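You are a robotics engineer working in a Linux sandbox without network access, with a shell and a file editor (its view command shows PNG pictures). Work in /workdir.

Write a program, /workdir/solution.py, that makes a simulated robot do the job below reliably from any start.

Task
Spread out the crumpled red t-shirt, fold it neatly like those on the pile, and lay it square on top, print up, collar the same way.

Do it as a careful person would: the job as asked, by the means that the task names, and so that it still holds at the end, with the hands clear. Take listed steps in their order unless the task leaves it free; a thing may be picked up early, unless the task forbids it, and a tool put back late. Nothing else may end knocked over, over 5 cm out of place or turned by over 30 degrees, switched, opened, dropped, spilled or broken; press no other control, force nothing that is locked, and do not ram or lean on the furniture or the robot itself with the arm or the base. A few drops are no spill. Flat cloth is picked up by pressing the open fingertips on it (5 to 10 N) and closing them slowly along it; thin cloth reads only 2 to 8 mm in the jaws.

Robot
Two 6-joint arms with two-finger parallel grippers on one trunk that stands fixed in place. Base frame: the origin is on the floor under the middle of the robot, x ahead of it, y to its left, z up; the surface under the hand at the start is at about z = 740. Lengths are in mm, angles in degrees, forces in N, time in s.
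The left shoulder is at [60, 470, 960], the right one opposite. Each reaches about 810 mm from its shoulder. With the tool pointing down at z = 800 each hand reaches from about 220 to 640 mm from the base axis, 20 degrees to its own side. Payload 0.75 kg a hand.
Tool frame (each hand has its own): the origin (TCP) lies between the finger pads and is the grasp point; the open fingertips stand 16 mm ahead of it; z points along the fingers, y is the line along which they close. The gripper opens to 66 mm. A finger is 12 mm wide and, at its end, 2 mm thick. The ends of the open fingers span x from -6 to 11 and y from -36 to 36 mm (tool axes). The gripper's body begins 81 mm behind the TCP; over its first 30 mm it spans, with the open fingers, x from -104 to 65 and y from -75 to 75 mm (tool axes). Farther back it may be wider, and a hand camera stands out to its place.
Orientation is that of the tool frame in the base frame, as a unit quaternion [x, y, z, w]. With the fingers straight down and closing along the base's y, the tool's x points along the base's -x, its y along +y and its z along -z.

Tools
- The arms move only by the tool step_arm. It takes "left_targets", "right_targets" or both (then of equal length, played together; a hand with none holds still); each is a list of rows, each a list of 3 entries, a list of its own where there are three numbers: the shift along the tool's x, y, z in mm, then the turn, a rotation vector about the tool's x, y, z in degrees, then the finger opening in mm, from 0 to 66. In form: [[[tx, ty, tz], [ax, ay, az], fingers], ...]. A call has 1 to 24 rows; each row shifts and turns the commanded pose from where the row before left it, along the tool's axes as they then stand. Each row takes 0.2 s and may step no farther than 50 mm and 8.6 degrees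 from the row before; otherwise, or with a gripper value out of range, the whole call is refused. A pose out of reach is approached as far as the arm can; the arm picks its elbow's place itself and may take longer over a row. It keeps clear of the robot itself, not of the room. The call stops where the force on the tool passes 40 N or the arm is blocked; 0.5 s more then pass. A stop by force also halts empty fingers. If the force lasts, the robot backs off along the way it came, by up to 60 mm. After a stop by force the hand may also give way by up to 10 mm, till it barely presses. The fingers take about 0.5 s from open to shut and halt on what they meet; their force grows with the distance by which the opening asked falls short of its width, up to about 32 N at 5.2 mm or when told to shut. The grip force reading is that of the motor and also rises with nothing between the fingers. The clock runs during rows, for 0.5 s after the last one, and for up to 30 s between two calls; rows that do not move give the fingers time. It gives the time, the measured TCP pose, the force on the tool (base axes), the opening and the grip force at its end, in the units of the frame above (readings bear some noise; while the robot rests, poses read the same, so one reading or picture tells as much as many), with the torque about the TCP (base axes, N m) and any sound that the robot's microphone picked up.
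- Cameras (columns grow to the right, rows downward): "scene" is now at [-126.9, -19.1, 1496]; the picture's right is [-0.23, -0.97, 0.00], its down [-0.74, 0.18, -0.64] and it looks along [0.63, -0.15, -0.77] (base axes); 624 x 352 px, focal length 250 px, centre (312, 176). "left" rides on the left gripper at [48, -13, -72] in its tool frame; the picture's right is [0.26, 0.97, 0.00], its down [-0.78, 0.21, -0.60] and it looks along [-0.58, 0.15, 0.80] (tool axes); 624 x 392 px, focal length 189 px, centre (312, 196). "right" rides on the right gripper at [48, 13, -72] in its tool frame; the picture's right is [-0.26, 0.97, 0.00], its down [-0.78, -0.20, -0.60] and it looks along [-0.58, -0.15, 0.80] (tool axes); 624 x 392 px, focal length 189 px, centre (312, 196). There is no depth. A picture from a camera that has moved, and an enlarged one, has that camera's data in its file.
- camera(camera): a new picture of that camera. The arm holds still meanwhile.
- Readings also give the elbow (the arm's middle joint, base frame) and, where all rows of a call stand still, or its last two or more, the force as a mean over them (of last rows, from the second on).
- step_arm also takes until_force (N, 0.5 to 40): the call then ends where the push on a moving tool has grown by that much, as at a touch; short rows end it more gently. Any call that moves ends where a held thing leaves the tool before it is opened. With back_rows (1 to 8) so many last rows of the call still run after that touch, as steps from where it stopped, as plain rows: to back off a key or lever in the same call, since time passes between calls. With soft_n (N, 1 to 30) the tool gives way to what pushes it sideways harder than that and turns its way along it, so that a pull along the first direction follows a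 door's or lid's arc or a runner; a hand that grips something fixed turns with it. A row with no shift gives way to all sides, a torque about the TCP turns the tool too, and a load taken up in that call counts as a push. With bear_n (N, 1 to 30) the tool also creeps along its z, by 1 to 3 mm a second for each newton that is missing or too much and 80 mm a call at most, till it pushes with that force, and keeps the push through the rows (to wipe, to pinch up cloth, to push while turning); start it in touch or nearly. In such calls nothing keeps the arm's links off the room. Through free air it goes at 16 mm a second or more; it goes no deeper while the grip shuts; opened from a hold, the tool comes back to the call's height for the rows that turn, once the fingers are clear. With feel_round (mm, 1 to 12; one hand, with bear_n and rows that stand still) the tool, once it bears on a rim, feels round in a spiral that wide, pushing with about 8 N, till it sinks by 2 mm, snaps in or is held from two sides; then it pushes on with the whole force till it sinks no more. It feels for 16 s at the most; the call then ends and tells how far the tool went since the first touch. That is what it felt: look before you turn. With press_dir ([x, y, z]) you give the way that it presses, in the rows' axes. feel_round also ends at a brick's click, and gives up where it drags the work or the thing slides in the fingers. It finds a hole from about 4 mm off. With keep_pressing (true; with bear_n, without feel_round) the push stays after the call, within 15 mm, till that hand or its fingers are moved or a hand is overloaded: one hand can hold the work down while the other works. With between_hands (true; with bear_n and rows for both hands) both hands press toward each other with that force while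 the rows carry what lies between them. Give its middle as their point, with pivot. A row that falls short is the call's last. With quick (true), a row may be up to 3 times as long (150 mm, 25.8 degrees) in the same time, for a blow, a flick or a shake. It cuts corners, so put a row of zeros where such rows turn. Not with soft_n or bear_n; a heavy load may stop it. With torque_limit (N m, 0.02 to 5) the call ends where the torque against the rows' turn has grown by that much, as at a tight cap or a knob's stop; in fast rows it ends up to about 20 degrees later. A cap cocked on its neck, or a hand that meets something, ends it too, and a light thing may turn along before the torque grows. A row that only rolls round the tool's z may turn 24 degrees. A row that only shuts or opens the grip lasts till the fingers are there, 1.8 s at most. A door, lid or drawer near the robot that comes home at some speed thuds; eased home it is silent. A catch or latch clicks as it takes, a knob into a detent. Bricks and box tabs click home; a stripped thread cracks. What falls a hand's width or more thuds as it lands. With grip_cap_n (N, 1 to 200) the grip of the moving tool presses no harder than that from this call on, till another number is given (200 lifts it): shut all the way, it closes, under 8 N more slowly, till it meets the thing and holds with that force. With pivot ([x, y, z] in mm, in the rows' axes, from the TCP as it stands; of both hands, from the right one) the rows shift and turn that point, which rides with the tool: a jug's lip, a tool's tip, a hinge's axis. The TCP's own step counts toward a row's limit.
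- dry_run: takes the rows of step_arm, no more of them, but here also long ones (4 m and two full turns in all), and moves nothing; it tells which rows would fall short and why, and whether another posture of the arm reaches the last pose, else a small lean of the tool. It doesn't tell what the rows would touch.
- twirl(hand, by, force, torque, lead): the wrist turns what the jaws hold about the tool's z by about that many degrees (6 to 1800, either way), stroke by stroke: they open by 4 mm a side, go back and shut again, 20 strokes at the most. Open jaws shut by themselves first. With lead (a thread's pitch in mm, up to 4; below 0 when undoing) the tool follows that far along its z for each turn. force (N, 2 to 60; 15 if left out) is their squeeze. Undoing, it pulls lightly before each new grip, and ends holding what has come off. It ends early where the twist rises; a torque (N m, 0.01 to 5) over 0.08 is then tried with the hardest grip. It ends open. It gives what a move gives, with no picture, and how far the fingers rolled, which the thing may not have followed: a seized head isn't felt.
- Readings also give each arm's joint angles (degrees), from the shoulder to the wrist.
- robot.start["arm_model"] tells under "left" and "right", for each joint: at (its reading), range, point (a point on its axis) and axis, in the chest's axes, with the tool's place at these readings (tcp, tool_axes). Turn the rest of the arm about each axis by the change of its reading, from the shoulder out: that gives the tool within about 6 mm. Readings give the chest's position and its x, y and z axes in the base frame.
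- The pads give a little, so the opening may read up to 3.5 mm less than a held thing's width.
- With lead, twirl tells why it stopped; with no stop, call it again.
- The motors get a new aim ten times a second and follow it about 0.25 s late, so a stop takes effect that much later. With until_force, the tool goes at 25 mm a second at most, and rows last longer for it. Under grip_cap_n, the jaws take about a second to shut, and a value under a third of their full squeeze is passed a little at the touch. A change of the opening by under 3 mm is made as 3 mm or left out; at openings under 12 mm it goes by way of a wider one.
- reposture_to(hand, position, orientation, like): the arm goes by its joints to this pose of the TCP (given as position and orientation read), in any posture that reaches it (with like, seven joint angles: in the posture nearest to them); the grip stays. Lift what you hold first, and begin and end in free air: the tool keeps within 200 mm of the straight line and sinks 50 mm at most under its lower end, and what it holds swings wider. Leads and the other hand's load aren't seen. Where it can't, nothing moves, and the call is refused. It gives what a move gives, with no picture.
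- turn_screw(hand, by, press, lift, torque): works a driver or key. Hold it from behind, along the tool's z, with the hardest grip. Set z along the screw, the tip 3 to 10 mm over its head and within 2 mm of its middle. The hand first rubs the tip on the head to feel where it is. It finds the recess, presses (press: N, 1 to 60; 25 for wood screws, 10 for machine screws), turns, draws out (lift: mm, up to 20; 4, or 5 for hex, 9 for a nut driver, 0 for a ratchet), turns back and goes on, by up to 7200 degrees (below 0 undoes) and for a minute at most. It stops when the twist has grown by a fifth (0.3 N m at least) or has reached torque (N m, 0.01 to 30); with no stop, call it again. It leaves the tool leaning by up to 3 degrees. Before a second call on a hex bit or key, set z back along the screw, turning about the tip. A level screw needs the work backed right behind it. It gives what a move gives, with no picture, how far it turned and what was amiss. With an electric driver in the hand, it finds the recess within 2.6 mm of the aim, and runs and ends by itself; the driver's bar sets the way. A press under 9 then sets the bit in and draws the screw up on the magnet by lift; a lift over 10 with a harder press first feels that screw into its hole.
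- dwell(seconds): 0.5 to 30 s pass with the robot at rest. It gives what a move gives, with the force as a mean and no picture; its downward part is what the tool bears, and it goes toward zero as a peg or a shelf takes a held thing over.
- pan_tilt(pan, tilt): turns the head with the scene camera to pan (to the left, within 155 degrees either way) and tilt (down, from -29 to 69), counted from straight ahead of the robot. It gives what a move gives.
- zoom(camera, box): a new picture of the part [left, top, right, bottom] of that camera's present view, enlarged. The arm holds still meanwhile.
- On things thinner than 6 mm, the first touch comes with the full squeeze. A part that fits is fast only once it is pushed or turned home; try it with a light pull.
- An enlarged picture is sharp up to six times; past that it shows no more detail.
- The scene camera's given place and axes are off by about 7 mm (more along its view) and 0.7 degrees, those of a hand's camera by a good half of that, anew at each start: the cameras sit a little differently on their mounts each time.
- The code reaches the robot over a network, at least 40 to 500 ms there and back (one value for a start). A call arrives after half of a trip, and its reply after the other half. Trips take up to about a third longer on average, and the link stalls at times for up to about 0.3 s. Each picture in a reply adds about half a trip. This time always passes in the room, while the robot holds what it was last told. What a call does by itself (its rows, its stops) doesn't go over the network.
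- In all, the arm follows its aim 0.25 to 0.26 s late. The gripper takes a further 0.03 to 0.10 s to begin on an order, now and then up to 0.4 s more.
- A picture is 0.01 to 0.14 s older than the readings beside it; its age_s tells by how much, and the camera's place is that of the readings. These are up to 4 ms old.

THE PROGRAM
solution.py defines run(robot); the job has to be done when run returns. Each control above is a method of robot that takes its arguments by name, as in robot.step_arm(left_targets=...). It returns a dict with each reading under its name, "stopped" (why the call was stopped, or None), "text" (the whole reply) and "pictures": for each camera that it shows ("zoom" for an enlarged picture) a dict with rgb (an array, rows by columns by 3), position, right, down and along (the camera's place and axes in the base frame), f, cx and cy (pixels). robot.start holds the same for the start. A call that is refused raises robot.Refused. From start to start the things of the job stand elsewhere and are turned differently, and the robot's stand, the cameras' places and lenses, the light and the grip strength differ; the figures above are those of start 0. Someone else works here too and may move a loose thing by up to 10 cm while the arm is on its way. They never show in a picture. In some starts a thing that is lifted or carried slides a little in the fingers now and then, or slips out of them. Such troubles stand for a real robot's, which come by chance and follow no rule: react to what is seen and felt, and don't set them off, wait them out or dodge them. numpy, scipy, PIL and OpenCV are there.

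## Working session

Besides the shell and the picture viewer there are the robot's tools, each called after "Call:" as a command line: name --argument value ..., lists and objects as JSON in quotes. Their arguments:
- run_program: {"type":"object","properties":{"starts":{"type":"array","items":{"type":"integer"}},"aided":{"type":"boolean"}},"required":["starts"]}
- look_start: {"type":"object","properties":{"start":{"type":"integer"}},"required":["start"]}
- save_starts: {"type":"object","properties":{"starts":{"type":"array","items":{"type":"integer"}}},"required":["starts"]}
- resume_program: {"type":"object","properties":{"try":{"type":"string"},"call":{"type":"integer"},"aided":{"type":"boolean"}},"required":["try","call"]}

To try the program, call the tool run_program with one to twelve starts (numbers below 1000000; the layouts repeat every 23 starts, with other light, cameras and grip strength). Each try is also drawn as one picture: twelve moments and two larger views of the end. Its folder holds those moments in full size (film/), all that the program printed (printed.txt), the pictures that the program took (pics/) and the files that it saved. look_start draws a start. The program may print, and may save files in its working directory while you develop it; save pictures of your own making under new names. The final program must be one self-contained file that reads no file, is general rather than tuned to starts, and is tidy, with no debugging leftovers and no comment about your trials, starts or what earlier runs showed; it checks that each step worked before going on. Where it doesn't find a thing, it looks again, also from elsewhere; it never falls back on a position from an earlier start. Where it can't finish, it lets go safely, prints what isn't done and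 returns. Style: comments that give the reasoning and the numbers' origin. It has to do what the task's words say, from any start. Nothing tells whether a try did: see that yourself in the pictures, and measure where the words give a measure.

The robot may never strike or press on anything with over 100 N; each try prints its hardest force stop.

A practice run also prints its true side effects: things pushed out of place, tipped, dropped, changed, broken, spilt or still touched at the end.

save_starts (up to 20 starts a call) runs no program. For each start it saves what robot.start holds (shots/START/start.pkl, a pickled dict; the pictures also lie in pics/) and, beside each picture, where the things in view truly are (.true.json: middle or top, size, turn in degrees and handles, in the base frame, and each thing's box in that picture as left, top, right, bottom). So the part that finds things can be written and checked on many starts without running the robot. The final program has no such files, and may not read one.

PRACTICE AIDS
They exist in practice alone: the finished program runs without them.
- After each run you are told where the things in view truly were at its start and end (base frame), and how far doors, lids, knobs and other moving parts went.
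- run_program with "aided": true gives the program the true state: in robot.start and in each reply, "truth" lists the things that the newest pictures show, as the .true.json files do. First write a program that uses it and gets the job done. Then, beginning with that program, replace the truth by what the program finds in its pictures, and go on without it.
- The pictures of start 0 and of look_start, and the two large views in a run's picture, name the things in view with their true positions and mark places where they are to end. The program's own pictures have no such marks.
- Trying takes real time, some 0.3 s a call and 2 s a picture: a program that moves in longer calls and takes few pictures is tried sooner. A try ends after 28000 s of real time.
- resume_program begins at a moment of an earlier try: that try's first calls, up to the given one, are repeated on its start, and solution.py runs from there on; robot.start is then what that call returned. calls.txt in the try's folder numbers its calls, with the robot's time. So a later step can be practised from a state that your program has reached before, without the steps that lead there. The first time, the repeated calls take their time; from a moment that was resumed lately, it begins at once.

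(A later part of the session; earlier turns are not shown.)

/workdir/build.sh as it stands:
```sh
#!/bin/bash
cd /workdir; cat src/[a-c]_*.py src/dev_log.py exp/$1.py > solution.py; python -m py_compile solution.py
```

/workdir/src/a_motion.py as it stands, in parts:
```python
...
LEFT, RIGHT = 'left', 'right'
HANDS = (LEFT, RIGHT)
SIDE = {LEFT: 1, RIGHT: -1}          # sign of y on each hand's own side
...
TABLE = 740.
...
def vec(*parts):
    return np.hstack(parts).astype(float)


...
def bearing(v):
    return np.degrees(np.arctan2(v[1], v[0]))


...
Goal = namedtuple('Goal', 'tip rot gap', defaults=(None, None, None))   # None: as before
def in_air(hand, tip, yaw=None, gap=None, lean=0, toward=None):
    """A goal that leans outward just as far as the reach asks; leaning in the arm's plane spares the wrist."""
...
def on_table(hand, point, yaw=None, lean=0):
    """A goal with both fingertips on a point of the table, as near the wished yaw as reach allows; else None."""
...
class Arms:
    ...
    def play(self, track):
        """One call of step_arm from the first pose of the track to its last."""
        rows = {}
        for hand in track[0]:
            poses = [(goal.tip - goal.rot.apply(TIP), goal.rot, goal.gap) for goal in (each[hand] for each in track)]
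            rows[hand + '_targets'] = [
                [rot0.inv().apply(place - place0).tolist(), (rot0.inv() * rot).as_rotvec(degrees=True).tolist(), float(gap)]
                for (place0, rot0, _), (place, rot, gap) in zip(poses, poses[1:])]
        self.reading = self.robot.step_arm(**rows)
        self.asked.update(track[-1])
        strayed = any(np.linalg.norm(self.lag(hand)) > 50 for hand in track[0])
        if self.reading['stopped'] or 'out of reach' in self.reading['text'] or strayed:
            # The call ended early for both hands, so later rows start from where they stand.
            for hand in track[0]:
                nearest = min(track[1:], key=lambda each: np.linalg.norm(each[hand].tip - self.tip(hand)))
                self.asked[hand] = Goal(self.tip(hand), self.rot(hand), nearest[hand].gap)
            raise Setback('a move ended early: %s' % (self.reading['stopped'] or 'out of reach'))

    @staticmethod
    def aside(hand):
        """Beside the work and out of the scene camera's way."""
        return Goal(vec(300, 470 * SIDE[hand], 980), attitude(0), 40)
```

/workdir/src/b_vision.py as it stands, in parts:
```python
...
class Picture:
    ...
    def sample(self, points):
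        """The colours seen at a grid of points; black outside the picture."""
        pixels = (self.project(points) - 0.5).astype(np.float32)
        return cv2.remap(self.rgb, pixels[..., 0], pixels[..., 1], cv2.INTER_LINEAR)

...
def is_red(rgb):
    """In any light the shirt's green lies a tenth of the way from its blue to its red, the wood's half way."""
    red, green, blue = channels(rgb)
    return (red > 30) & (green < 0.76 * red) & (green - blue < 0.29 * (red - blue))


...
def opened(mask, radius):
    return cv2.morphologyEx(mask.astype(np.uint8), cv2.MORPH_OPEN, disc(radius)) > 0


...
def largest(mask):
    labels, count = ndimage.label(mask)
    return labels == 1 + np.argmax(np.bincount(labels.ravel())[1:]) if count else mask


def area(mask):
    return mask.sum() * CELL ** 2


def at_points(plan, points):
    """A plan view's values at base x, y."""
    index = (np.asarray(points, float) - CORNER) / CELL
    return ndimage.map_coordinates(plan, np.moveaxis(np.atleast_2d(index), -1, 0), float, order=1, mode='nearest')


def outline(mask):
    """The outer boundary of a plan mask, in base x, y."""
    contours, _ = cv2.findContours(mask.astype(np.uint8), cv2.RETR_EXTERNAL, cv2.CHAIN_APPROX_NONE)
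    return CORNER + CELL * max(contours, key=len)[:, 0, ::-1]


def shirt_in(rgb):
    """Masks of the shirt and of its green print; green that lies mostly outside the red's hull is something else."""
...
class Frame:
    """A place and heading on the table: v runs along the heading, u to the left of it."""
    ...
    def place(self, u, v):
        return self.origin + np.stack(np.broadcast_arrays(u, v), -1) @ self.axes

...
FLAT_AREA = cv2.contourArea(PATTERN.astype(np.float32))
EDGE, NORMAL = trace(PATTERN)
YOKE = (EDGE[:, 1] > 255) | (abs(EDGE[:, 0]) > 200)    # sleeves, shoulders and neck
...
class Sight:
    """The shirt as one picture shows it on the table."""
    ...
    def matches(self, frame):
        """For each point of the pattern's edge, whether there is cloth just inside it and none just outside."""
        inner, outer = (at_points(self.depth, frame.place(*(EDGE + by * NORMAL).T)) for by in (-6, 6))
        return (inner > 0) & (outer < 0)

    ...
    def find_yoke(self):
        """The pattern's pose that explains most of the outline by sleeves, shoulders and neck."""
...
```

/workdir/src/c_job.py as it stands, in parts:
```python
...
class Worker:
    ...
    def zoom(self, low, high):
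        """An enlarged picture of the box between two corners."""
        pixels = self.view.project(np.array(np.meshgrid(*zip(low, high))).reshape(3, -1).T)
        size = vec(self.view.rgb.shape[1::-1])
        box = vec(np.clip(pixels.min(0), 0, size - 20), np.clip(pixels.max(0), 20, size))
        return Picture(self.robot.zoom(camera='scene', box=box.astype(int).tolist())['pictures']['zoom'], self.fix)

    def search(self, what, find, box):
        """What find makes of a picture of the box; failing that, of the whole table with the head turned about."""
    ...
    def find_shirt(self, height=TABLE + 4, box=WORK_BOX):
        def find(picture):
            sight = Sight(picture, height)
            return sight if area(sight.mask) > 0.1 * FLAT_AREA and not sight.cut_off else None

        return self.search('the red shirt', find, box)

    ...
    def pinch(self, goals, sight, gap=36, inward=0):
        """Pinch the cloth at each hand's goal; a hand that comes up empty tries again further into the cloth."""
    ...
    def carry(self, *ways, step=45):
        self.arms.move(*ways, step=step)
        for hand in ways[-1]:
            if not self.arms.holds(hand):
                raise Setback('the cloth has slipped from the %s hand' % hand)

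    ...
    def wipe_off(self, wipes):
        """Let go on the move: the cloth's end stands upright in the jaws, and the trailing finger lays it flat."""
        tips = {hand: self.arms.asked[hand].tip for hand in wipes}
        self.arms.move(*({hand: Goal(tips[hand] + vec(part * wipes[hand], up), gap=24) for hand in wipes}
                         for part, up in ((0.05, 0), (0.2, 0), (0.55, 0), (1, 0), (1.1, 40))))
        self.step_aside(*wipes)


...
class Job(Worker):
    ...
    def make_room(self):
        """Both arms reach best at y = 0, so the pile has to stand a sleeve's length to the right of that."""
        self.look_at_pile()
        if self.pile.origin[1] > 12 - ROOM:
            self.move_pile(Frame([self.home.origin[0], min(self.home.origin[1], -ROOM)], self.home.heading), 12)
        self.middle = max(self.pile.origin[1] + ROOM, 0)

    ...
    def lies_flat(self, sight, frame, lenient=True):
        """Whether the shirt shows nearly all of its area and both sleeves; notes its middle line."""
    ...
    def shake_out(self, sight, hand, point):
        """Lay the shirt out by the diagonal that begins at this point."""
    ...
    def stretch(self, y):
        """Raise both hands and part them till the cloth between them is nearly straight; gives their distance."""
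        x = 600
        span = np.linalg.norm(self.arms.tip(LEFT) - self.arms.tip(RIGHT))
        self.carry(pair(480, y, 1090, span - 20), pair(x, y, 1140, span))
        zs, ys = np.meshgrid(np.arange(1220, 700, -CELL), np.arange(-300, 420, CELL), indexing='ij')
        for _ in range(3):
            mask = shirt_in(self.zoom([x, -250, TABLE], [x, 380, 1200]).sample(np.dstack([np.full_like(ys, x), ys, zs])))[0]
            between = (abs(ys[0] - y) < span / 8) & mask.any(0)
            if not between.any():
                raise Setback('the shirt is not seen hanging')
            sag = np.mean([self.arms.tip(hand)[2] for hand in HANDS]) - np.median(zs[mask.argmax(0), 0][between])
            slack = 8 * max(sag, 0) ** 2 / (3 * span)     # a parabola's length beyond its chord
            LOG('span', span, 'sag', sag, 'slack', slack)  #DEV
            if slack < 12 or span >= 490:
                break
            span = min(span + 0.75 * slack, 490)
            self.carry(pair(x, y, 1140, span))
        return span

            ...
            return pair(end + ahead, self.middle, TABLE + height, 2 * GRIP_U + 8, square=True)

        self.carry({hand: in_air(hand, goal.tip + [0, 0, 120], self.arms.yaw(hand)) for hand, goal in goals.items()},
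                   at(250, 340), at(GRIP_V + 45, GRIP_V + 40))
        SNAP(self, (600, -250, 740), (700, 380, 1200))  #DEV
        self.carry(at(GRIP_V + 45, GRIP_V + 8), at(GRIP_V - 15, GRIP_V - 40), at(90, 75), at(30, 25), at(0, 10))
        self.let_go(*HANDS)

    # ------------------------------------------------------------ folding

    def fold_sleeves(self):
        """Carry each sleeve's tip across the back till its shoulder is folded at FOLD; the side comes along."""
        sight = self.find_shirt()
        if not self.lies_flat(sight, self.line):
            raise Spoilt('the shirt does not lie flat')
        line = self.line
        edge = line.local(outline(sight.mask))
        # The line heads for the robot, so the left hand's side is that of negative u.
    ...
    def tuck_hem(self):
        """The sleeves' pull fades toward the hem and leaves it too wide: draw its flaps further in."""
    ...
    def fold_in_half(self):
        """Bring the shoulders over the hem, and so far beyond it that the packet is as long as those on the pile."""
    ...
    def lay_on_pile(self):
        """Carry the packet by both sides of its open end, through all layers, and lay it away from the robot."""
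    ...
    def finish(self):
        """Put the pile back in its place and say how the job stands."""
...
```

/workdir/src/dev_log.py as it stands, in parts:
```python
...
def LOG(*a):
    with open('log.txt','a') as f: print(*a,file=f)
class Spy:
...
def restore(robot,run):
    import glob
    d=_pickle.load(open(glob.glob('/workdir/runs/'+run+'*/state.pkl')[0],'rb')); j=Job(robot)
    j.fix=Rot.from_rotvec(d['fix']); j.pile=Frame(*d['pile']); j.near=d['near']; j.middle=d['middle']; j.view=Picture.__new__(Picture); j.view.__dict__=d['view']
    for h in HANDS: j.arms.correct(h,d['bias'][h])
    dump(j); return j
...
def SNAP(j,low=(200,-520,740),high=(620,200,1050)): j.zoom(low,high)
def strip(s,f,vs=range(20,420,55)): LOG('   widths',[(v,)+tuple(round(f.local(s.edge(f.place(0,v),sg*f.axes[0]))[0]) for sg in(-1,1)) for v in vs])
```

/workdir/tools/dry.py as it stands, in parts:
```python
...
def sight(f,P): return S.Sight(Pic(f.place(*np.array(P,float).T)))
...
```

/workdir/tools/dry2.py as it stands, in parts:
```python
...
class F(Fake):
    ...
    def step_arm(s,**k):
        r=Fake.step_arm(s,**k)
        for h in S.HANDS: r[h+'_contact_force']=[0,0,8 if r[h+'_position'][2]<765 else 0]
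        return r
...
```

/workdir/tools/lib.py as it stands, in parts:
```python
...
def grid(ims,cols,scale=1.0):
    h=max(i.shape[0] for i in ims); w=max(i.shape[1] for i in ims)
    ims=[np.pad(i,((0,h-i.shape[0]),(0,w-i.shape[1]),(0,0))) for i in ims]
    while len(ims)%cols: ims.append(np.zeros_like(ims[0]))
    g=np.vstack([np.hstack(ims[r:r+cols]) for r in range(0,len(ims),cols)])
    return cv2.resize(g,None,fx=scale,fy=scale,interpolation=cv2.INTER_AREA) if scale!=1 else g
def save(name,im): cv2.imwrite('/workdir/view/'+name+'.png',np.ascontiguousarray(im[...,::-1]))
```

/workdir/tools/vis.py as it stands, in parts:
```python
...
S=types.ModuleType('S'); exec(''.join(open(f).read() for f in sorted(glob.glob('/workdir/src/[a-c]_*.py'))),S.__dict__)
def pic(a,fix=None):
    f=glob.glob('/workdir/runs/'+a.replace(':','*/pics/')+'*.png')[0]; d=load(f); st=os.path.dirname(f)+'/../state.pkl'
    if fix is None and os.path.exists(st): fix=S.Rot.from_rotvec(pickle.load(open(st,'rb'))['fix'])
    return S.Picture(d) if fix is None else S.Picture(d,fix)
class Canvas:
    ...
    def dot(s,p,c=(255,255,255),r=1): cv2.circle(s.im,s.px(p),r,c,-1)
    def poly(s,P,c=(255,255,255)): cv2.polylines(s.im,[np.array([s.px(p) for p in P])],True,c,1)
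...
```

Call:
run_program --starts '[6,7]' --aided true

```text
start 6: the program ran to its end; ended at 125 s after 80 calls; force stops 0; side effects: none; picture: runs/032_start6/film.png
truly, at the start (base frame, mm): small red t-shirt middle [371.0, 30.0, 753.0], its own corners (two of the hem, then the upper outer ends) [[413.0, 165.0, 757.0], [295.0, 23.0, 741.0], [547.0, 63.0, 744.0], [400.0, -9.0, 756.0]], the middle of its top edge [399.0, 3.0, 750.0], 34% lying open; folded green t-shirt middle [370.0, -381.0, 792.0], turned -90.0 degrees; folded cream t-shirt middle [378.0, -375.0, 771.0], turned -89.0 degrees; folded green t-shirt middle [370.0, -383.0, 750.0], turned -91.0 degrees
truly, at the end (base frame, mm): small red t-shirt middle [335.0, 11.0, 749.0], its own corners (two of the hem, then the upper outer ends) [[249.0, 267.0, 747.0], [472.0, 79.0, 755.0], [272.0, -190.0, 760.0], [484.0, 98.0, 741.0]], the middle of its top edge [366.0, -134.0, 742.0], 49% lying open; folded green t-shirt middle [370.0, -381.0, 792.0], turned -90.0 degrees; folded cream t-shirt middle [378.0, -375.0, 771.0], turned -89.0 degrees; folded green t-shirt middle [370.0, -383.0, 750.0], turned -91.0 degrees; low laundry basket middle [640.0, 470.0, 777.0], turned -87.0 degrees
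spread_out: a move ended early: out of reach
spread_out: a move ended early: out of reach
spread_out: a move ended early: out of reach
spread_out: a move ended early: out of reach
spread_out: a move ended early: out of reach
spread_out: a move ended early: out of reach
spread_out: a move ended early: out of reach
spread_out: a move ended early: out of reach
Not done: the shirt is not folded and on the pile.

start 7: the program ran to its end; ended at 461 s after 240 calls; force stops 7, the hardest at 47 N; side effects: none; picture: runs/032_start7/film.png
truly, at the start (base frame, mm): small red t-shirt middle [475.0, 78.0, 753.0], its own corners (two of the hem, then the upper outer ends) [[500.0, 216.0, 757.0], [401.0, 60.0, 741.0], [646.0, 132.0, 744.0], [509.0, 43.0, 756.0]], the middle of its top edge [507.0, 54.0, 750.0], 34% lying open; folded green t-shirt middle [470.0, -331.0, 792.0], turned -90.0 degrees; folded cream t-shirt middle [478.0, -325.0, 771.0], turned -89.0 degrees; folded green t-shirt middle [470.0, -333.0, 750.0], turned -91.0 degrees
truly, at the end (base frame, mm): small red t-shirt middle [454.0, 37.0, 746.0], its own corners (two of the hem, then the upper outer ends) [[629.0, 193.0, 742.0], [675.0, -94.0, 746.0], [342.0, -194.0, 744.0], [362.0, 211.0, 741.0]], the middle of its top edge [394.0, 23.0, 748.0], 78% lying open; folded green t-shirt middle [471.0, -336.0, 792.0], turned -87.0 degrees; folded cream t-shirt middle [478.0, -328.0, 771.0], turned -86.0 degrees; folded green t-shirt middle [474.0, -335.0, 750.0], turned -88.0 degrees
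spread_out: the shirt does not come to lie flat
spread_out: a move ended early: stopped in row 3 (left hand): the force on the tool passed its limit at 40 N (the readings are from after the stop); the commanded pose is now the measured one
spread_out: a move ended early: stopped in row 3 (left hand): the force on the tool passed its limit at 45 N (the readings are from after the stop); the commanded pose is now the measured one
spread_out: a move ended early: stopped in row 3 (left hand): the force on the tool passed its limit at 40 N (the readings are from after the stop); the commanded pose is now the measured one
spread_out: a move ended early: stopped in row 3 (left hand): the force on the tool passed its limit at 40 N (the readings are from after the stop); the commanded pose is now the measured one
spread_out: a move ended early: stopped in row 3 (left hand): the force on the tool passed its limit at 42 N (the readings are from after the stop); the commanded pose is now the measured one
spread_out: a move ended early: stopped in row 3 (left hand): the force on the tool passed its limit at 40 N (the readings are from after the stop); the commanded pose is now the measured one
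spread_out: a move ended early: stopped in row 4 (left hand): the force on the tool passed its limit at 47 N (the readings are from after the stop); the commanded pose is now the measured one
Not done: the shirt is not folded and on the pile.
```

```bash
cd /workdir; cat tools/log.sh; grep -v truth runs/032_start6/log.txt | cut -c1-260 | sed -n 8,45p
```

```text
#!/bin/bash
# usage: log.sh run [from]
awk -v f=${2:-0} '/^[0-9]+ t=/{n=$1} n>=f' /workdir/runs/$1*/log.txt | sed 's/ corners.*//; s/step_arm //' | grep -v "zoom zoom" | awk '!(/truth/ && $0==p){print} /truth/{p=$0}' | cut -c1-230
8 t= real=1 zoom zoom<calibrate
calibrated 4 [ 0.4  -0.03  0.32] {'left': array([-10.,   0.,   0.]), 'right': array([11., -2.,  0.])}
9 t=13.1 real=4 step_arm step_aside<calibrate | l [313, 465, 978] F[7, -1, 2] gap 39.9/0 | r [292, -465, 978] F[8, 0, 1] gap 39.9/0
10 t= real=1 zoom zoom<search
11 t= real=1 zoom zoom<search
pile at [ 358. -380.] 2
pile [ 358.01405018 -380.44232526] 1.5 near 218.0
12 t= real=1 zoom zoom<search
pile at [ 358. -381.] 2
13 t= real=1 zoom zoom<search
spread [695. -20.] -173 yoke 0.31 neck 0.48 area 0.3455162278352356 print 0.0
14 t=16.5 real=3 step_arm pinch<shake_out | l [420, 157, 791] F[3, -2, 3] gap 36.1/0
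15 t= real=1 zoom zoom<glance
16 t=17.8 real=4 step_arm press_and_shut<pinch | l [417, 158, 744] F[2, -2, 6] gap 36.1/0
17 t=19.1 real=7 step_arm press_and_shut<pinch | l [417, 157, 743] F[-1, 2, 10] gap 2.7/32
18 t=22.7 real=21 step_arm carry<shake_out | l [376, -38, 1299] F[-6, 11, -12] gap 2.3/33
19 t=25.3 real=10 step_arm carry<shake_out | l [375, 173, 1117] F[1, -2, 4] gap 2.3/33
20 t= real=2 zoom zoom<glance
21 t=29.1 real=26 step_arm pinch<shake_out | r [447, 34, 795] F[2, 3, 3] gap 36.1/0
22 t= real=2 zoom zoom<glance
23 t=30.4 real=10 step_arm press_and_shut<pinch | r [445, 30, 741] F[2, 4, 6] gap 36.1/0
24 t=31.9 real=17 step_arm press_and_shut<pinch | r [445, 34, 741] F[-10, -12, 11] gap 4.2/33
25 t=35.7 real=28 step_arm carry<stretch | l [612, 232, 1131] F[13, -5, 8] gap 2.3/33 | r [593, -172, 1123] F[15, 8, 7] gap 3.8/33
26 t= real=2 zoom zoom<stretch
span 409.958468985773 sag 58.726849112762466 slack 22.43377036212486
27 t=36.5 real=5 step_arm carry<stretch | l [608, 241, 1139] F[-17, 7, -11] gap 2.3/33 | r [591, -179, 1128] F[-6, -3, -8] gap 3.8/33
28 t= real=1 zoom zoom<stretch
span 426.78379675736664 sag 47.12306022568282 slack 13.874833561504785
29 t=37.5 real=7 step_arm carry<stretch | l [611, 245, 1137] F[10, -5, 8] gap 2.3/32 | r [593, -185, 1127] F[12, 7, 7] gap 3.8/33
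30 t= real=1 zoom zoom<stretch
span 437.1899219284952 sag 35.77390932743401 slack 7.806051172892217
31 t=40.8 real=25 step_arm carry<shake_out | l [296, 247, 771] F[2, -1, 3] gap 2.3/33 | r [270, -183, 774] F[0, 2, 3] gap 3.4/33
32 t=42.2 real=7 step_arm let_go<shake_out | l [294, 246, 769] F[2, -1, 4] gap 30.4/0 | r [268, -183, 773] F[1, 1, 4] gap 29.6/0
33 t=45.0 real=9 step_arm step_aside<let_go | l [305, 468, 973] F[-1, -1, -5] gap 40.3/0 | r [285, -465, 974] F[1, 0, -6] gap 39.5/0
34 t= real=1 zoom zoom<search
spread [ 96. 189.] -50 yoke 0.6 neck 0.88 area 0.49102421470463004 print 0.0
35 t=49.2 real=3 step_arm pinch<lay_by_shoulders | l [464, 0, 793] F[4, -4, 3] gap 40.3/0 | r [217, -184, 796] F[0, 2, 5] gap 39.5/0
36 t= real=1 zoom zoom<glance
```

View /workdir/runs/032_start7/film.png

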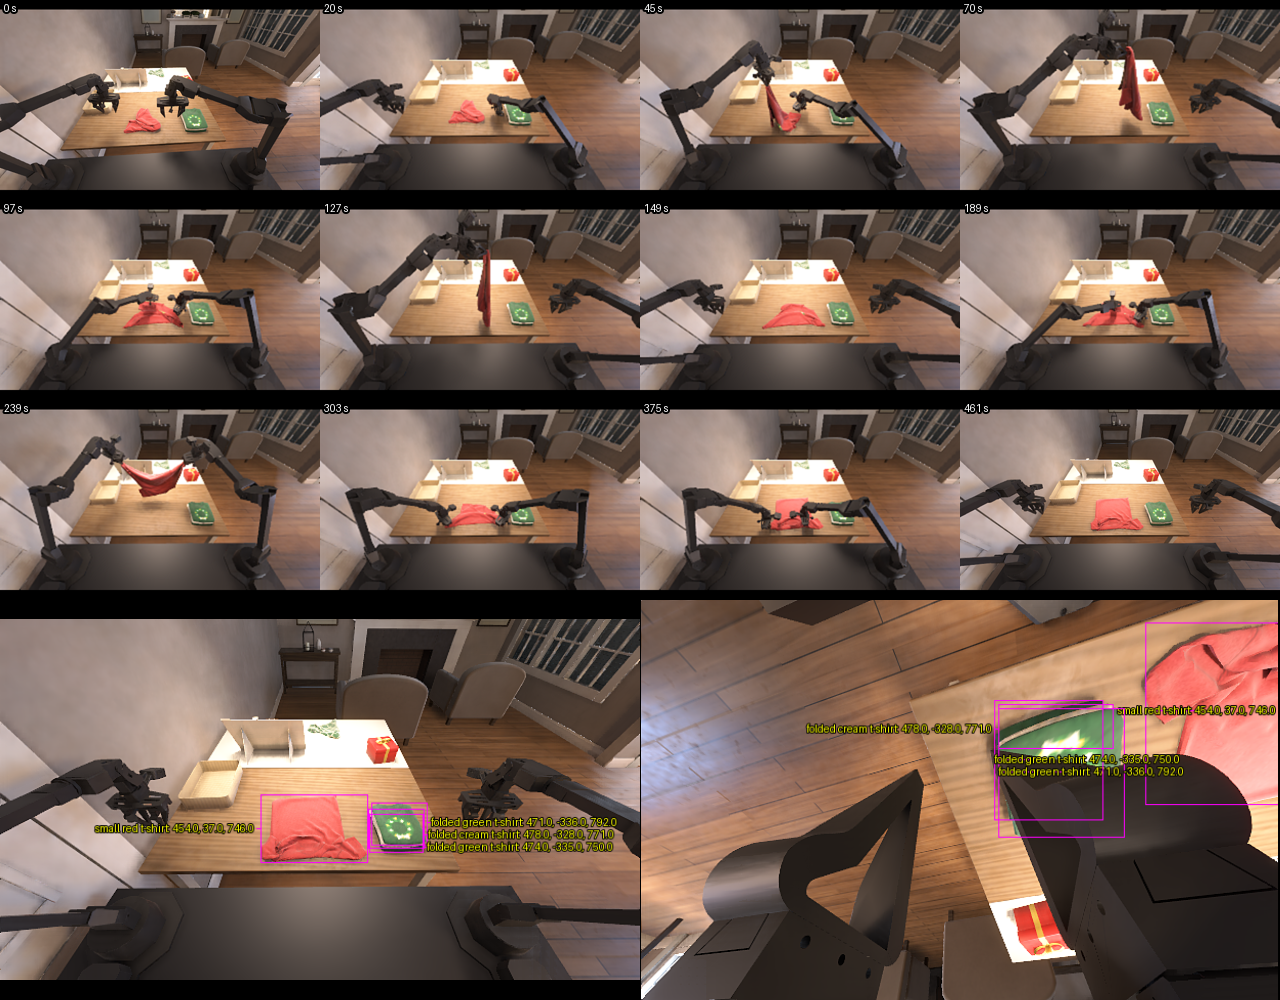

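```bash
cd /workdir && grep -v truth runs/032_start6/log.txt | cut -c1-400 | sed -n 46,50p; grep -n "^spread\|^line\|^span\|SETBACK\|^pile\|^calib" runs/032_start7/log.txt | cut -c1-130 | uniq -f1 | head -60; ls runs/032_start7/pics | grep zoom.png | tr '\n' ' '
```

```text
37 t=50.1 real=1 step_arm press_and_shut<pinch | l [462, 0, 775] F[4, -4, 3] gap 40.3/0 | r [217, -184, 791] F[1, 2, 4] gap 39.5/0
    !! None ["right hand out of reach, approached as far as the arm can: row 1 (row 1: the arm would meet the robot's body; short by 15.0 mm and 0.0 degrees)"]
SETBACK spread_out a move ended early: out of reach
38 t=51.1 real=1 step_arm let_go<set_down | l [463, 0, 773] F[5, -3, 2] gap 30.4/0 | r [217, -184, 790] F[1, 1, 3] gap 29.6/0
39 t=55.5 real=3 step_arm step_aside<let_go | l [313, 465, 973] F[8, 0, 2] gap 40.3/0 | r [287, -467, 973] F[-7, 0, -4] gap 39.5/0
18:calibrated 4 [-0.7  -0.5  -0.58] {'left': array([ 1., -0.,  0.]), 'right': array([0., 0., 0.])}
25:pile at [ 460. -340.] 2
26:pile [ 460.22066724 -339.87521354] 1.6934894323349 near 274.0
29:pile at [ 460. -340.] 2
38:pile at [ 460. -363.] 0
41:spread [801.  60.] 178 yoke 0.23 neck 0.7 area 0.367052618566896 print 0.0
68:span 420.2986051561651 sag -1.1882895940798335 slack 0.0
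77:spread [ 188. -118.] 31 yoke 0.48 neck 0.35 area 0.5230815718268848 print 396.0
104:span 416.7877082207834 sag -1.0042352191162536 slack 0.0
113:spread [223. 173.] -37 yoke 0.73 neck 0.92 area 0.6110401472385897 print 0.0
134:spread [238. 103.] -18 yoke 0.44 neck 0.28 area 0.8717843064540497 print 0.0
161:span 426.83811473437333 sag 1.3290304375063897 slack 0.011035077658064845
170:spread [200. 154.] -36 yoke 0.44 neck 0.85 area 0.5846690565467606 print 156.0
199:span 403.17738107642185 sag -10.769779226061928 slack 0.0
208:spread [210. 173.] -40 yoke 0.65 neck 1.0 area 0.5845042372299367 print 0.0
233:spread [ 652. -195.] 126 yoke 0.48 neck 0.25 area 0.9301028747235842 print 0.0
260:span 432.3821958472084 sag -1.1238748205105367 slack 0.0
267:SETBACK spread_out the shirt does not come to lie flat
274:pile at [ 460. -363.] 0
277:spread [200. 162.] -39 yoke 0.52 neck 0.75 area 0.5629678464982762 print 60.0
298:spread [252. 129.] -33 yoke 0.46 neck 0.38 area 0.7918744076805802 print 0.0
327:span 427.92013267463915 sag -1.2280519819064466 slack 0.0
336:spread [194. 149.] -38 yoke 0.6 neck 0.62 area 0.5441509744942107 print 0.0
357:spread [735. 122.] -177 yoke 0.27 neck 0.82 area 0.8428585163514497 print 0.0
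358:line [666.  87.] -152.6 u -269.0 179.0 v 427.0
376:SETBACK spread_out a move ended early: stopped in row 3 (left hand): the force on the tool passed its limit at 40 N (the readi
385:pile at [ 460. -363.] 0
388:spread [734. 121.] -175 yoke 0.26 neck 0.7 area 0.8449462276978862 print 0.0
389:line [670.  47.] 175.0 u -166.0 284.0 v 371.0
404:SETBACK spread_out a move ended early: stopped in row 3 (left hand): the force on the tool passed its limit at 45 N (the readi
413:pile at [ 460. -363.] 0
416:spread [734. 119.] -176 yoke 0.25 neck 0.72 area 0.8419245402227807 print 0.0
417:line [667.  88.] -152.2 u -269.0 178.0 v 429.0
444:SETBACK spread_out a move ended early: stopped in row 3 (left hand): the force on the tool passed its limit at 40 N (the readi
453:pile at [ 460. -363.] 0
456:spread [735. 119.] -177 yoke 0.26 neck 0.78 area 0.8398917686486189 print 0.0
457:line [670.  55.] -178.7 u -178.0 254.0 v 360.0
469:SETBACK spread_out a move ended early: stopped in row 3 (left hand): the force on the tool passed its limit at 40 N (the readi
478:pile at [ 460. -363.] 0
481:spread [735. 120.] -176 yoke 0.26 neck 0.72 area 0.8393698408120098 print 0.0
482:line [670.  50.] 177.7 u -166.0 269.0 v 366.0
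506:SETBACK spread_out a move ended early: stopped in row 3 (left hand): the force on the tool passed its limit at 42 N (the readi
515:pile at [ 460. -363.] 0
518:spread [735. 117.] -177 yoke 0.25 neck 0.78 area 0.83741947889626 print 0.0
519:line [671.  45.] 173.0 u -167.0 287.0 v 374.0
531:SETBACK spread_out a move ended early: stopped in row 3 (left hand): the force on the tool passed its limit at 40 N (the readi
540:pile at [ 460. -363.] 0
543:spread [735. 119.] -177 yoke 0.26 neck 0.75 area 0.8380787561635556 print 0.0
544:line [671.  47.] 174.5 u -166.0 282.0 v 372.0
559:SETBACK spread_out a move ended early: stopped in row 4 (left hand): the force on the tool passed its limit at 47 N (the readi
568:pile at [ 460. -363.] 0
580:pile at [ 461. -346.] 5
004_zoom.png 007_zoom.png 009_zoom.png 012_zoom.png 013_zoom.png 014_zoom.png 020_zoom.png 021_zoom.png 023_zoom.png 030_zoom.png 033_zoom.png 038_zoom.png 043_zoom.png 046_zoom.png 052_zoom.png 055_zoom.png 060_zoom.png 065_zoom.png 068_zoom.png 073_zoom.png 078_zoom.png 081_zoom.png 087_zoom.png 089_zoom.png 094_zoom.png 100_zoom.png 102_zoom.png 109_zoom.png 111_zoom.png 116_zoom.png 121_zoom.png 123_zoom.png 130_zoom.png 136_zoom.png 138_zoom.png 144_zoom.png 146_zoom.png 151_zoom.png 157_zoom.png 158_zoom.png 161_zoom.png 165_zoom.png 170_zoom.png 172_zoom.png 179_zoom.png 181_zoom.png 185_zoom.png 190_zoom.png 192_zoom.png 197_zoom.png 201_zoom.png 203_zoom.png 213_zoom.png 214_zoom.png 216_zoom.png 223_zoom.png 224_zoom.png 226_zoom.png 237_zoom.png 238_zoom.png 240_zoom.png 246_zoom.png 247_zoom.png 249_zoom.png 258_zoom.png 259_zoom.png 262_zoom.png 267_zoom.png 268_zoom.png 270_zoom.png 277_zoom.png 281_zoom.png 
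```

```bash
cd /workdir && cat > tools/looks.py <<'E'
# usage: looks.py RUN cols pattern  -> pictures taken just before log lines that match
exec(open('/workdir/tools/vis.py').read().split("if __name__")[0])
import re
def pics(run,pattern):
    d=glob.glob('/workdir/runs/'+run+'*')[0]; Z=sorted(f for f in os.listdir(d+'/pics') if f.endswith('zoom.png')); k=-1; out=[]
    for l in open(d+'/log.txt'):
        if re.match(r'\d+ t=\S* real=\d+ zoom',l): k+=1
        if re.search(pattern,l) and k>=0: out.append((Z[k][:3],l.strip()))
    return out
if __name__=='__main__':
    run=sys.argv[1]; ims=[]; L=pics(run,sys.argv[3]); L=eval('L['+(sys.argv[4] if len(sys.argv)>4 else ':')+']')
    for n,l in L:
        p=pic(run+':'+n); g=S.Sight(p); c=Canvas(p,label=n+' '+l[:5],k=1.9,x1=760,y0=-300,y1=380); c.poly(S.outline(g.mask),(0,0,255))
        if l.startswith('spread'):
            f=g.find_yoke()
            for e,ok in zip(f.place(*S.EDGE.T),g.matches(f)): c.dot(e,(0,255,0) if ok else (255,255,255))
        ims.append(c.im)
    save('a',grid(ims,int(sys.argv[2])))
E
python tools/looks.py 032_start7 4 '^spread' :12
```

```text
(no output)
```

View /workdir/view/a.png

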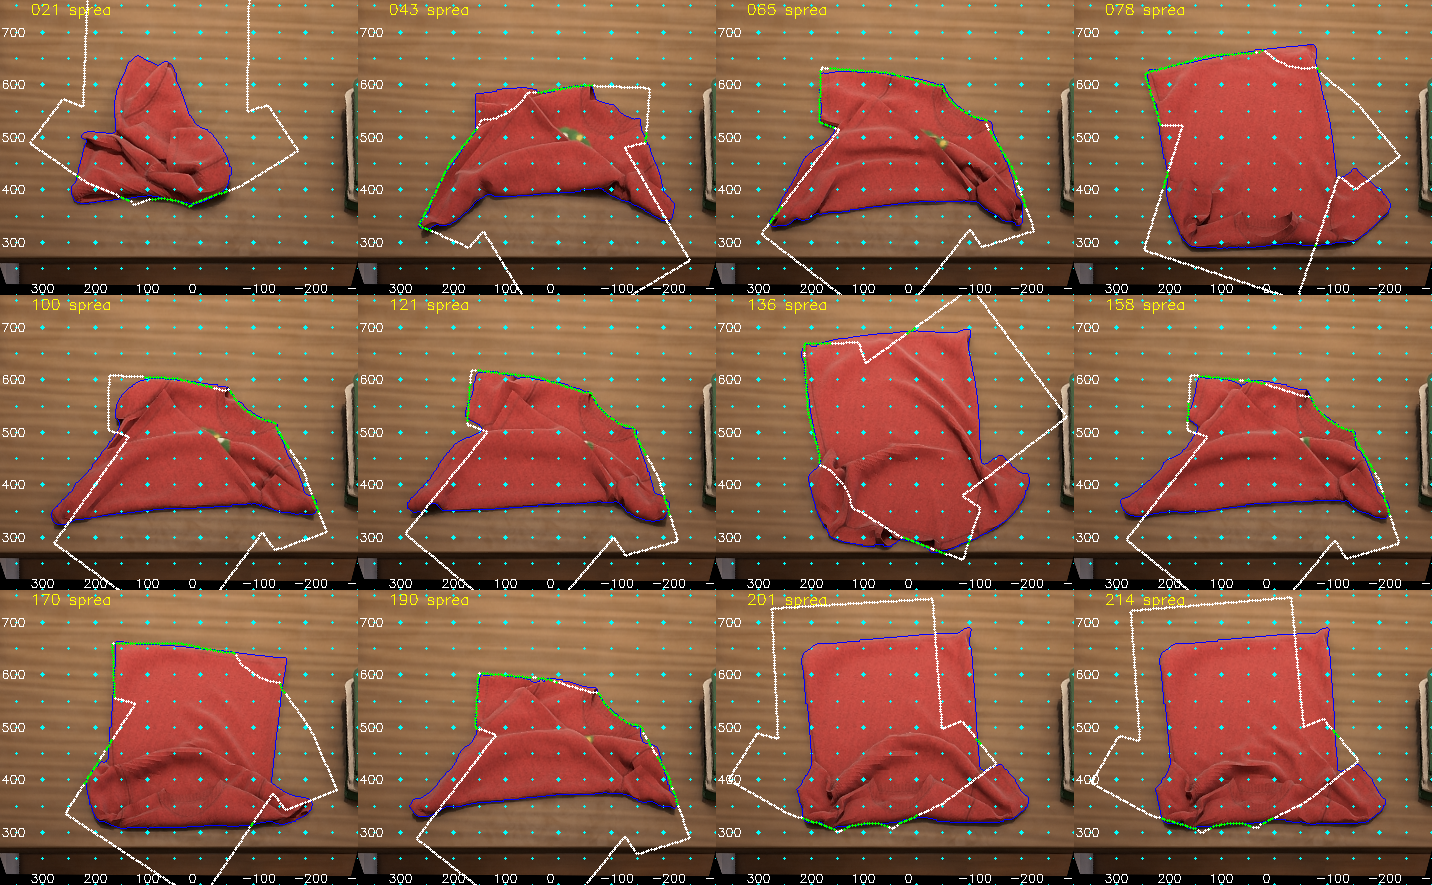

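```bash
cd /workdir && grep -A9 "pinch<lay_by" runs/032_start7/log.txt | grep -v "zoom" | sed 's/ corners.*//; s/real=[0-9]* step_arm//' | cut -c1-150 | head -8; grep -A3 "carry<lay_by" runs/032_start7/log.txt | grep -v "zoom\|^--\|let_go" | sed 's/ corners.*//; s/real=[0-9]* step_arm//' | cut -c1-150 | head -16; python tools/multi.py 4 0.6 032_start7:38:38 032_start7:73:73 032_start7:130:130 032_start7:165:165 2>&1 | tail -1; cat tools/multi.py
```

```text
52 t=96.5  pinch<lay_by_shoulders | l [609, 65, 791] F[-3, 3, 3] gap 40.0/0 | r [432, -169, 795] F[2, 2, 3] gap 40.0/0
     truth [[332, 270, 748], [561, 88, 754], [335, -194, 752], [608, 164, 741]] neck [553, -88, 742] open 0.56 top 782.0
     truth [[332, 270, 748], [561, 88, 754], [335, -194, 752], [608, 164, 741]] neck [553, -88, 742] open 0.56 top 782.0
54 t=98.5  press_and_shut<pinch | l [610, 63, 746] F[-3, 5, 8] gap 40.0/0 | r [430, -170, 744] F[1, 0, 9] gap 40.0/0
     truth [[332, 270, 748], [562, 86, 752], [336, -195, 752], [611, 162, 741]] neck [553, -89, 742] open 0.57 top 778.0
55 t=100.1  press_and_shut<pinch | l [611, 61, 746] F[-10, 10, 11] gap 3.2/13 | r [429, -166, 743] F[-2, -1, 12] gap 2.5/32
     truth [[332, 270, 748], [565, 84, 755], [348, -204, 755], [634, 137, 741]] neck [555, -83, 742] open 0.56 top 772.0
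56 t=105.7  carry<lay_by_shoulders | l [715, 144, 1152] F[-12, 7, -2] gap 3.2/13 | r [716, -143, 1152] F[-15, -9, -4] gap 2.2/31
56 t=105.7  carry<lay_by_shoulders | l [715, 144, 1152] F[-12, 7, -2] gap 3.2/13 | r [716, -143, 1152] F[-15, -9, -4] gap 2.2/31
     truth [[733, 213, 814], [729, -82, 778], [760, -188, 1075], [761, 110, 1103]] neck [740, 9, 1163] open 0.15 top 1188.0
     truth [[717, 213, 813], [719, -82, 778], [762, -190, 1077], [762, 111, 1103]] neck [740, 9, 1163] open 0.13 top 1188.0
58 t=110.1  carry<lay_by_shoulders | l [324, 149, 753] F[6, -8, 2] gap 3.2/12 | r [323, -148, 749] F[5, 8, -1] gap 2.2/32
     truth [[624, 233, 750], [671, -65, 742], [390, -219, 748], [381, 109, 752]] neck [353, 8, 760] open 0.79 top 785.0
     truth [[623, 234, 750], [668, -65, 742], [363, -212, 749], [385, 115, 753]] neck [348, 14, 746] open 0.81 top 786.0
102 t=197.6  carry<lay_by_shoulders | l [695, 149, 1145] F[-11, 6, -2] gap 2.2/5 | r [695, -148, 1141] F[-14, -9, -4] gap 1.4/31
     truth [[705, 197, 784], [680, -77, 760], [688, -202, 1056], [733, 207, 1076]] neck [724, 14, 1144] open 0.16 top 1173.0
103 t=198.7  carry<lay_by_shoulders | l [716, 147, 1154] F[-14, 9, -4] gap 2.2/5 | r [718, -148, 1152] F[-8, -4, -1] gap 1.8/31
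     truth [[725, 194, 792], [697, -82, 771], [704, -202, 1070], [733, 195, 1078]] neck [746, 14, 1156] open 0.15 top 1184.0
     truth [[729, 195, 793], [705, -79, 770], [698, -201, 1071], [734, 190, 1076]] neck [746, 14, 1156] open 0.16 top 1184.0
105 t=203.0  carry<lay_by_shoulders | l [328, 154, 751] F[5, -6, 1] gap 2.2/5 | r [327, -151, 750] F[4, 7, -1] gap 1.4/32
     truth [[664, 206, 748], [687, -88, 742], [400, -195, 741], [405, 197, 751]] neck [327, 11, 772] open 0.83 top 786.0
     truth [[662, 206, 748], [687, -88, 742], [392, -194, 741], [406, 201, 746]] neck [300, 16, 744] open 0.86 top 779.0
133 t=263.1  carry<lay_by_shoulders | l [717, 151, 1154] F[-13, 9, -2] gap 2.9/30 | r [719, -151, 1151] F[-11, -8, -2] gap 2.9/31
     truth [[713, 150, 798], [729, -154, 837], [708, -191, 1117], [721, 217, 1119]] neck [766, 17, 1114] open 0.18 top 1160.0
4
import sys; sys.path.insert(0,'/workdir/tools')
from lib import *
# usage: multi.py cols scale RUN:from[:to] ...
ims=[]
for a in sys.argv[3:]:
    r,lo,hi=(a.split(':')+['999'])[:3]
    for f in sorted(glob.glob(f'/workdir/runs/{r}*/pics/*.png')):
        n=int(os.path.basename(f).split('_')[0])
        if int(lo)<=n<=int(hi) and n>0:
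            im=cv2.imread(f)[...,::-1].copy(); cv2.putText(im,f'{r}:{n}',(4,20),0,0.7,(255,255,0),2); ims.append(im)
save('a',grid(ims,int(sys.argv[1]),float(sys.argv[2]))); print(len(ims))
```

View /workdir/view/a.png

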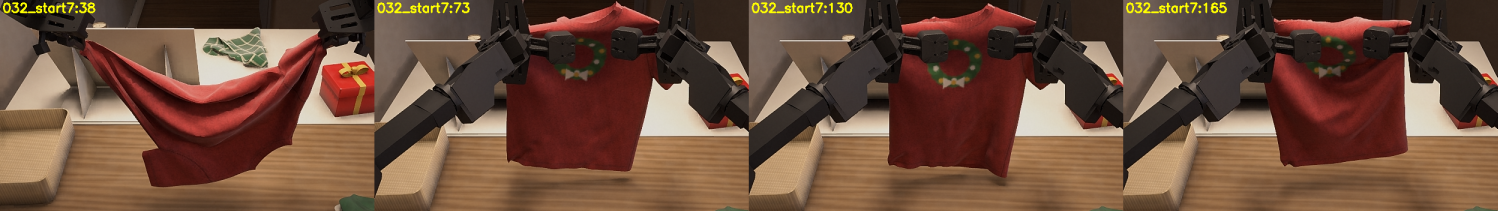

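```bash
cd /workdir && ls runs/032_start6/pics | grep zoom.png | head -14 | tr '\n' ' '; grep -A1 "carry<shake_out\|press_and_shut" runs/032_start6/log.txt | grep truth | sed 's/ corners.*//' | head -8; cat > /tmp/p.py <<'E'
exec(open('/workdir/tools/looks.py').read().split("if __name__")[0])
ims=[]
for run,n in (('032_start6',0),('032_start7',0),('032_start7',1),('032_start7',2)):
    k=pics(run,'carry<shake_out.*l \[\d+, 1\d\d, 11')[n][0]
    d=glob.glob('/workdir/runs/'+run+'*')[0]; Z=sorted(f[:3] for f in os.listdir(d+'/pics') if f.endswith('zoom.png')); k=Z[Z.index(k)+1]
    p=pic(run+':'+k); c=Canvas(p,label=run+':'+k,k=1.6,x1=700,y0=-250,y1=300); c.poly(S.outline(S.Sight(p).mask),(0,0,255)); ims.append(c.im)
for run,n in (('032_start6',1),('032_start7',1),('032_start7',2)):
    k=pics(run,'^spread')[n][0]; p=pic(run+':'+k); c=Canvas(p,label=run+':'+k,k=1.6,x1=700,y0=-250,y1=300); ims.append(c.im)
p=pic('032_start7:038'); zs, ys = np.meshgrid(np.arange(1220, 700, -2.), np.arange(-300, 420, 2.), indexing='ij'); im=p.sample(np.dstack([ys*0+600,ys,zs])); m=S.shirt_in(im)[0]; im[m]=im[m]//2+[0,0,120]; ims.append(cv2.resize(im,ims[0].shape[1::-1]))
save('a',grid(ims,4))
E
python /tmp/p.py 2>&1 | tail -3
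```

```text
004_zoom.png 007_zoom.png 009_zoom.png 012_zoom.png 013_zoom.png 014_zoom.png 015_zoom.png 017_zoom.png 024_zoom.png 026_zoom.png 032_zoom.png 034_zoom.png 036_zoom.png 041_zoom.png      truth [[411, 162, 746], [295, 23, 741], [547, 63, 744], [400, -9, 756]] neck [399, 3, 750] open 0.34 top 788.0
     truth [[408, 157, 745], [297, 25, 741], [548, 63, 743], [401, -9, 755]] neck [399, 3, 750] open 0.34 top 788.0
     truth [[368, -36, 1299], [261, -74, 1038], [416, -32, 799], [404, -106, 966]] neck [331, -20, 877] open 0.12 top 1315.0
     truth [[368, 176, 1119], [265, 171, 853], [446, 23, 742], [423, 80, 787]] neck [363, 107, 741] open 0.19 top 1127.0
     truth [[367, 177, 1116], [272, 158, 850], [447, 23, 741], [420, 80, 785]] neck [363, 107, 741] open 0.18 top 1125.0
     truth [[367, 177, 1116], [270, 162, 850], [443, 29, 741], [417, 79, 784]] neck [362, 106, 741] open 0.18 top 1125.0
     truth [[288, 247, 772], [472, 79, 755], [265, -185, 774], [484, 98, 741]] neck [366, -134, 742] open 0.47 top 791.0
    exec(open('/workdir/tools/vis.py').read().split("
                                                    ^
SyntaxError: unterminated string literal (detected at line 2)
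```

View /workdir/view/a.png

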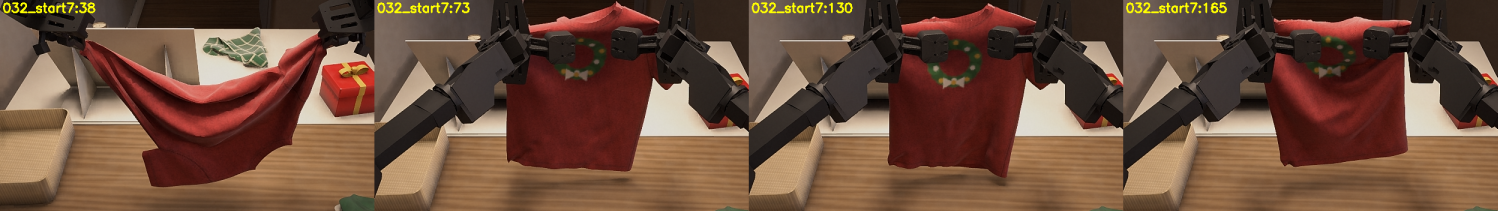

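```bash
cd /workdir && sed -i "s|^exec(open('/workdir/tools/vis.py').*|import sys; sys.path.insert(0,'/workdir/tools'); from vis import *|" tools/looks.py && sed -i "1s|.*|import sys; sys.path.insert(0,'/workdir/tools'); from looks import *|" /tmp/p.py && python /tmp/p.py 2>&1 | tail -3
```

```text
/tmp/p.py:4: SyntaxWarning: invalid escape sequence '\['
  k=pics(run,'carry<shake_out.*l \[\d+, 1\d\d, 11')[n][0]
```

View /workdir/view/a.png

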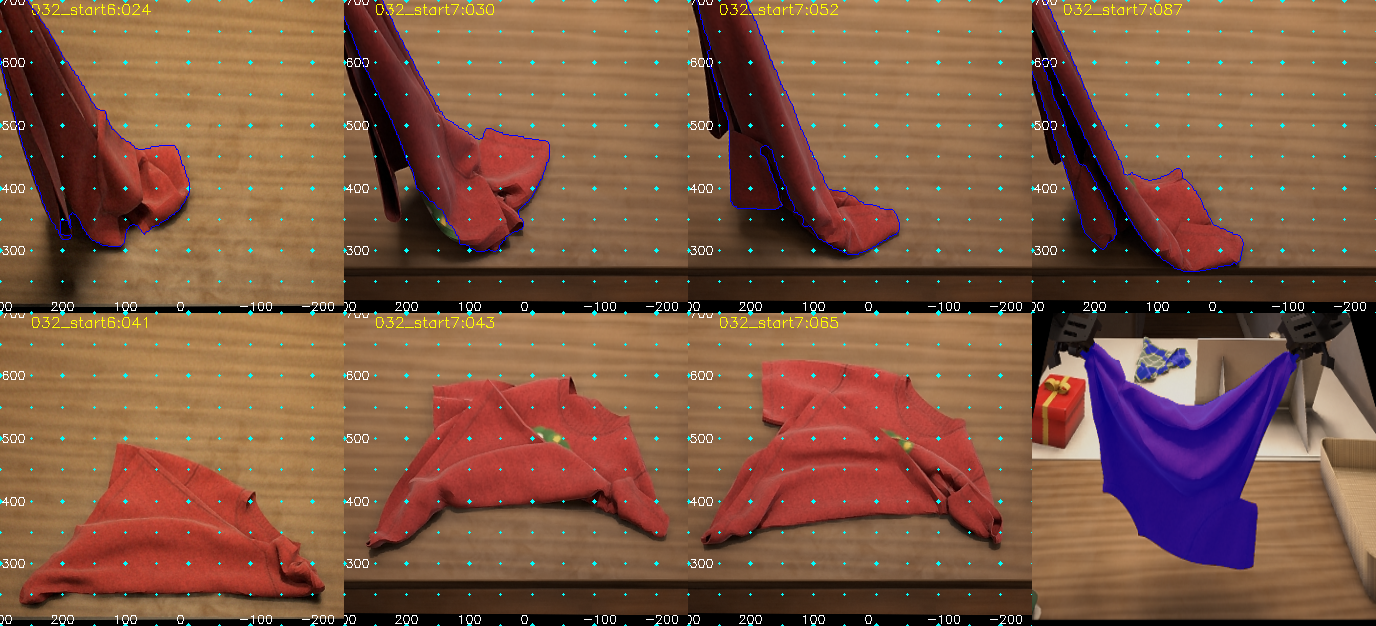

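```bash
cd /workdir
grep -n "" runs/032_start7/calls.txt | sed -n 56,66p | cut -c1-120; grep -n "^5[6-9] \|^6[0-3] " runs/032_start7/log.txt | cut -c1-100
python - <<'E'
p='/workdir/src/c_job.py'; s=open(p).read()
s=s.replace("mask = shirt_in(self.zoom([x, -250, TABLE], [x, 380, 1200]).sample(np.dstack([np.full_like(ys, x), ys, zs])))[0]",
"upright = self.zoom([x, -250, TABLE], [x, 380, 1200]).sample(np.dstack([np.full_like(ys, x), ys, zs]))\n            mask = largest(opened(is_red(upright), 1))")
s=s.replace('''    # ------------------------------------------------------------ folding
''','''    @staticmethod
    def hem_corners(sight):
        """The far left and right corners, if they are as far apart as the hem's and joined by a straight edge."""
        edge = outline(sight.mask)
        corners = {hand: edge[np.argmax(edge @ [1, 0.8 * SIDE[hand]])] for hand in HANDS}
        across = corners[LEFT] - corners[RIGHT]
        straight = abs(at_points(sight.depth, np.linspace(*corners.values(), 12))).max() < 25
        LOG('hem corners', corners, np.linalg.norm(across), straight)  #DEV
        return corners if straight and 235 < np.linalg.norm(across) < 345 else None

    def lay_by_hem(self, sight, corners):
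        """Hang the shirt from the hem's corners and lay it away from the robot, so that neck and sleeves trail flat."""
        hem = Frame((corners[LEFT] + corners[RIGHT]) / 2, bearing(corners[LEFT] - corners[RIGHT]) - 90)
        points = {hand: corners[hand] - [13 * SIDE[hand], 14] @ hem.axes for hand in HANDS}
        self.pinch({hand: on_table(hand, points[hand], hem.heading - 25 * SIDE[hand]) for hand in HANDS}, sight, 30)

        def at(x, height):
            return {hand: in_air(hand, [x, self.middle + SIDE[hand] * 132, TABLE + height], -25 * SIDE[hand]) for hand in HANDS}

        self.carry({hand: Goal(vec(points[hand] - [40, 0], TABLE + 110)) for hand in HANDS}, at(450, 480))
        SNAP(self, (400, -300, 740), (500, 380, 1250))  #DEV
        # Turning back without a pause swings the collar out behind, so that it does not roll under as it lands.
        self.carry(at(250, 450), at(300, 385), at(615, 50), at(655, 20), at(675, 10))
        self.wipe_off({hand: vec(0, 16 * SIDE[hand]) for hand in HANDS})

    # ------------------------------------------------------------ folding
''')
open(p,'w').write(s)
p='/workdir/src/a_motion.py'; s=open(p).read()
s=s.replace("self.reading = self.robot.step_arm(**rows)","self.reading = self.robot.step_arm(grip_cap_n=30, **rows)")
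open(p,'w').write(s)
p='/workdir/src/dev_log.py'; s=open(p).read()
s=s.replace("j.pile=Frame(*d['pile']);","j.home=j.pile=Frame(*d['pile']);")
open(p,'w').write(s)
E
cat > exp/e33.py <<'E'
def run(robot):
    robot=Spy(robot); j=restore(robot,'032_start7'); j.restarts=2; j.make_room()
    for k in range(2):
        s=j.find_shirt(); j.lay_by_hem(s,j.hem_corners(s))
        s=j.find_shirt(); f=s.find_yoke(); m=s.matches(f); LOG('spread',f.origin.round(),round(f.heading),m[YOKE].mean(),area(s.mask)/FLAT_AREA,j.lies_flat(s,Frame([689,j.middle],180)))
    j.fold_sleeves(); j.tuck_hem(); j.fold_in_half(); j.lay_on_pile(); j.finish()
E
./build.sh e33
```

```text
56:56 105.7 s step_arm
57:57 106.0 s zoom
58:58 110.1 s step_arm
59:59 111.7 s step_arm
60:60 115.8 s step_arm
61:61 116.0 s zoom
62:62 119.5 s step_arm
63:63 119.7 s zoom
64:64 121.2 s step_arm
65:65 122.8 s step_arm
66:66 127.0 s step_arm
122:56 t=105.7 real=32 step_arm carry<lay_by_shoulders | l [715, 144, 1152] F[-12, 7, -2] gap 3.2/13
124:57 t= real=2 zoom zoom<SNAP
126:58 t=110.1 real=22 step_arm carry<lay_by_shoulders | l [324, 149, 753] F[6, -8, 2] gap 3.2/12 | 
128:59 t=111.7 real=12 step_arm let_go<lay_by_shoulders | l [321, 152, 750] F[2, -4, 0] gap 30.2/0 |
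130:60 t=115.8 real=12 step_arm step_aside<let_go | l [298, 470, 975] F[1, 0, -5] gap 40.0/0 | r [29
132:61 t= real=1 zoom zoom<search
135:62 t=119.5 real=3 step_arm pinch<shake_out | l [619, 230, 793] F[3, -2, 4] gap 36.0/0
137:63 t= real=1 zoom zoom<glance
```

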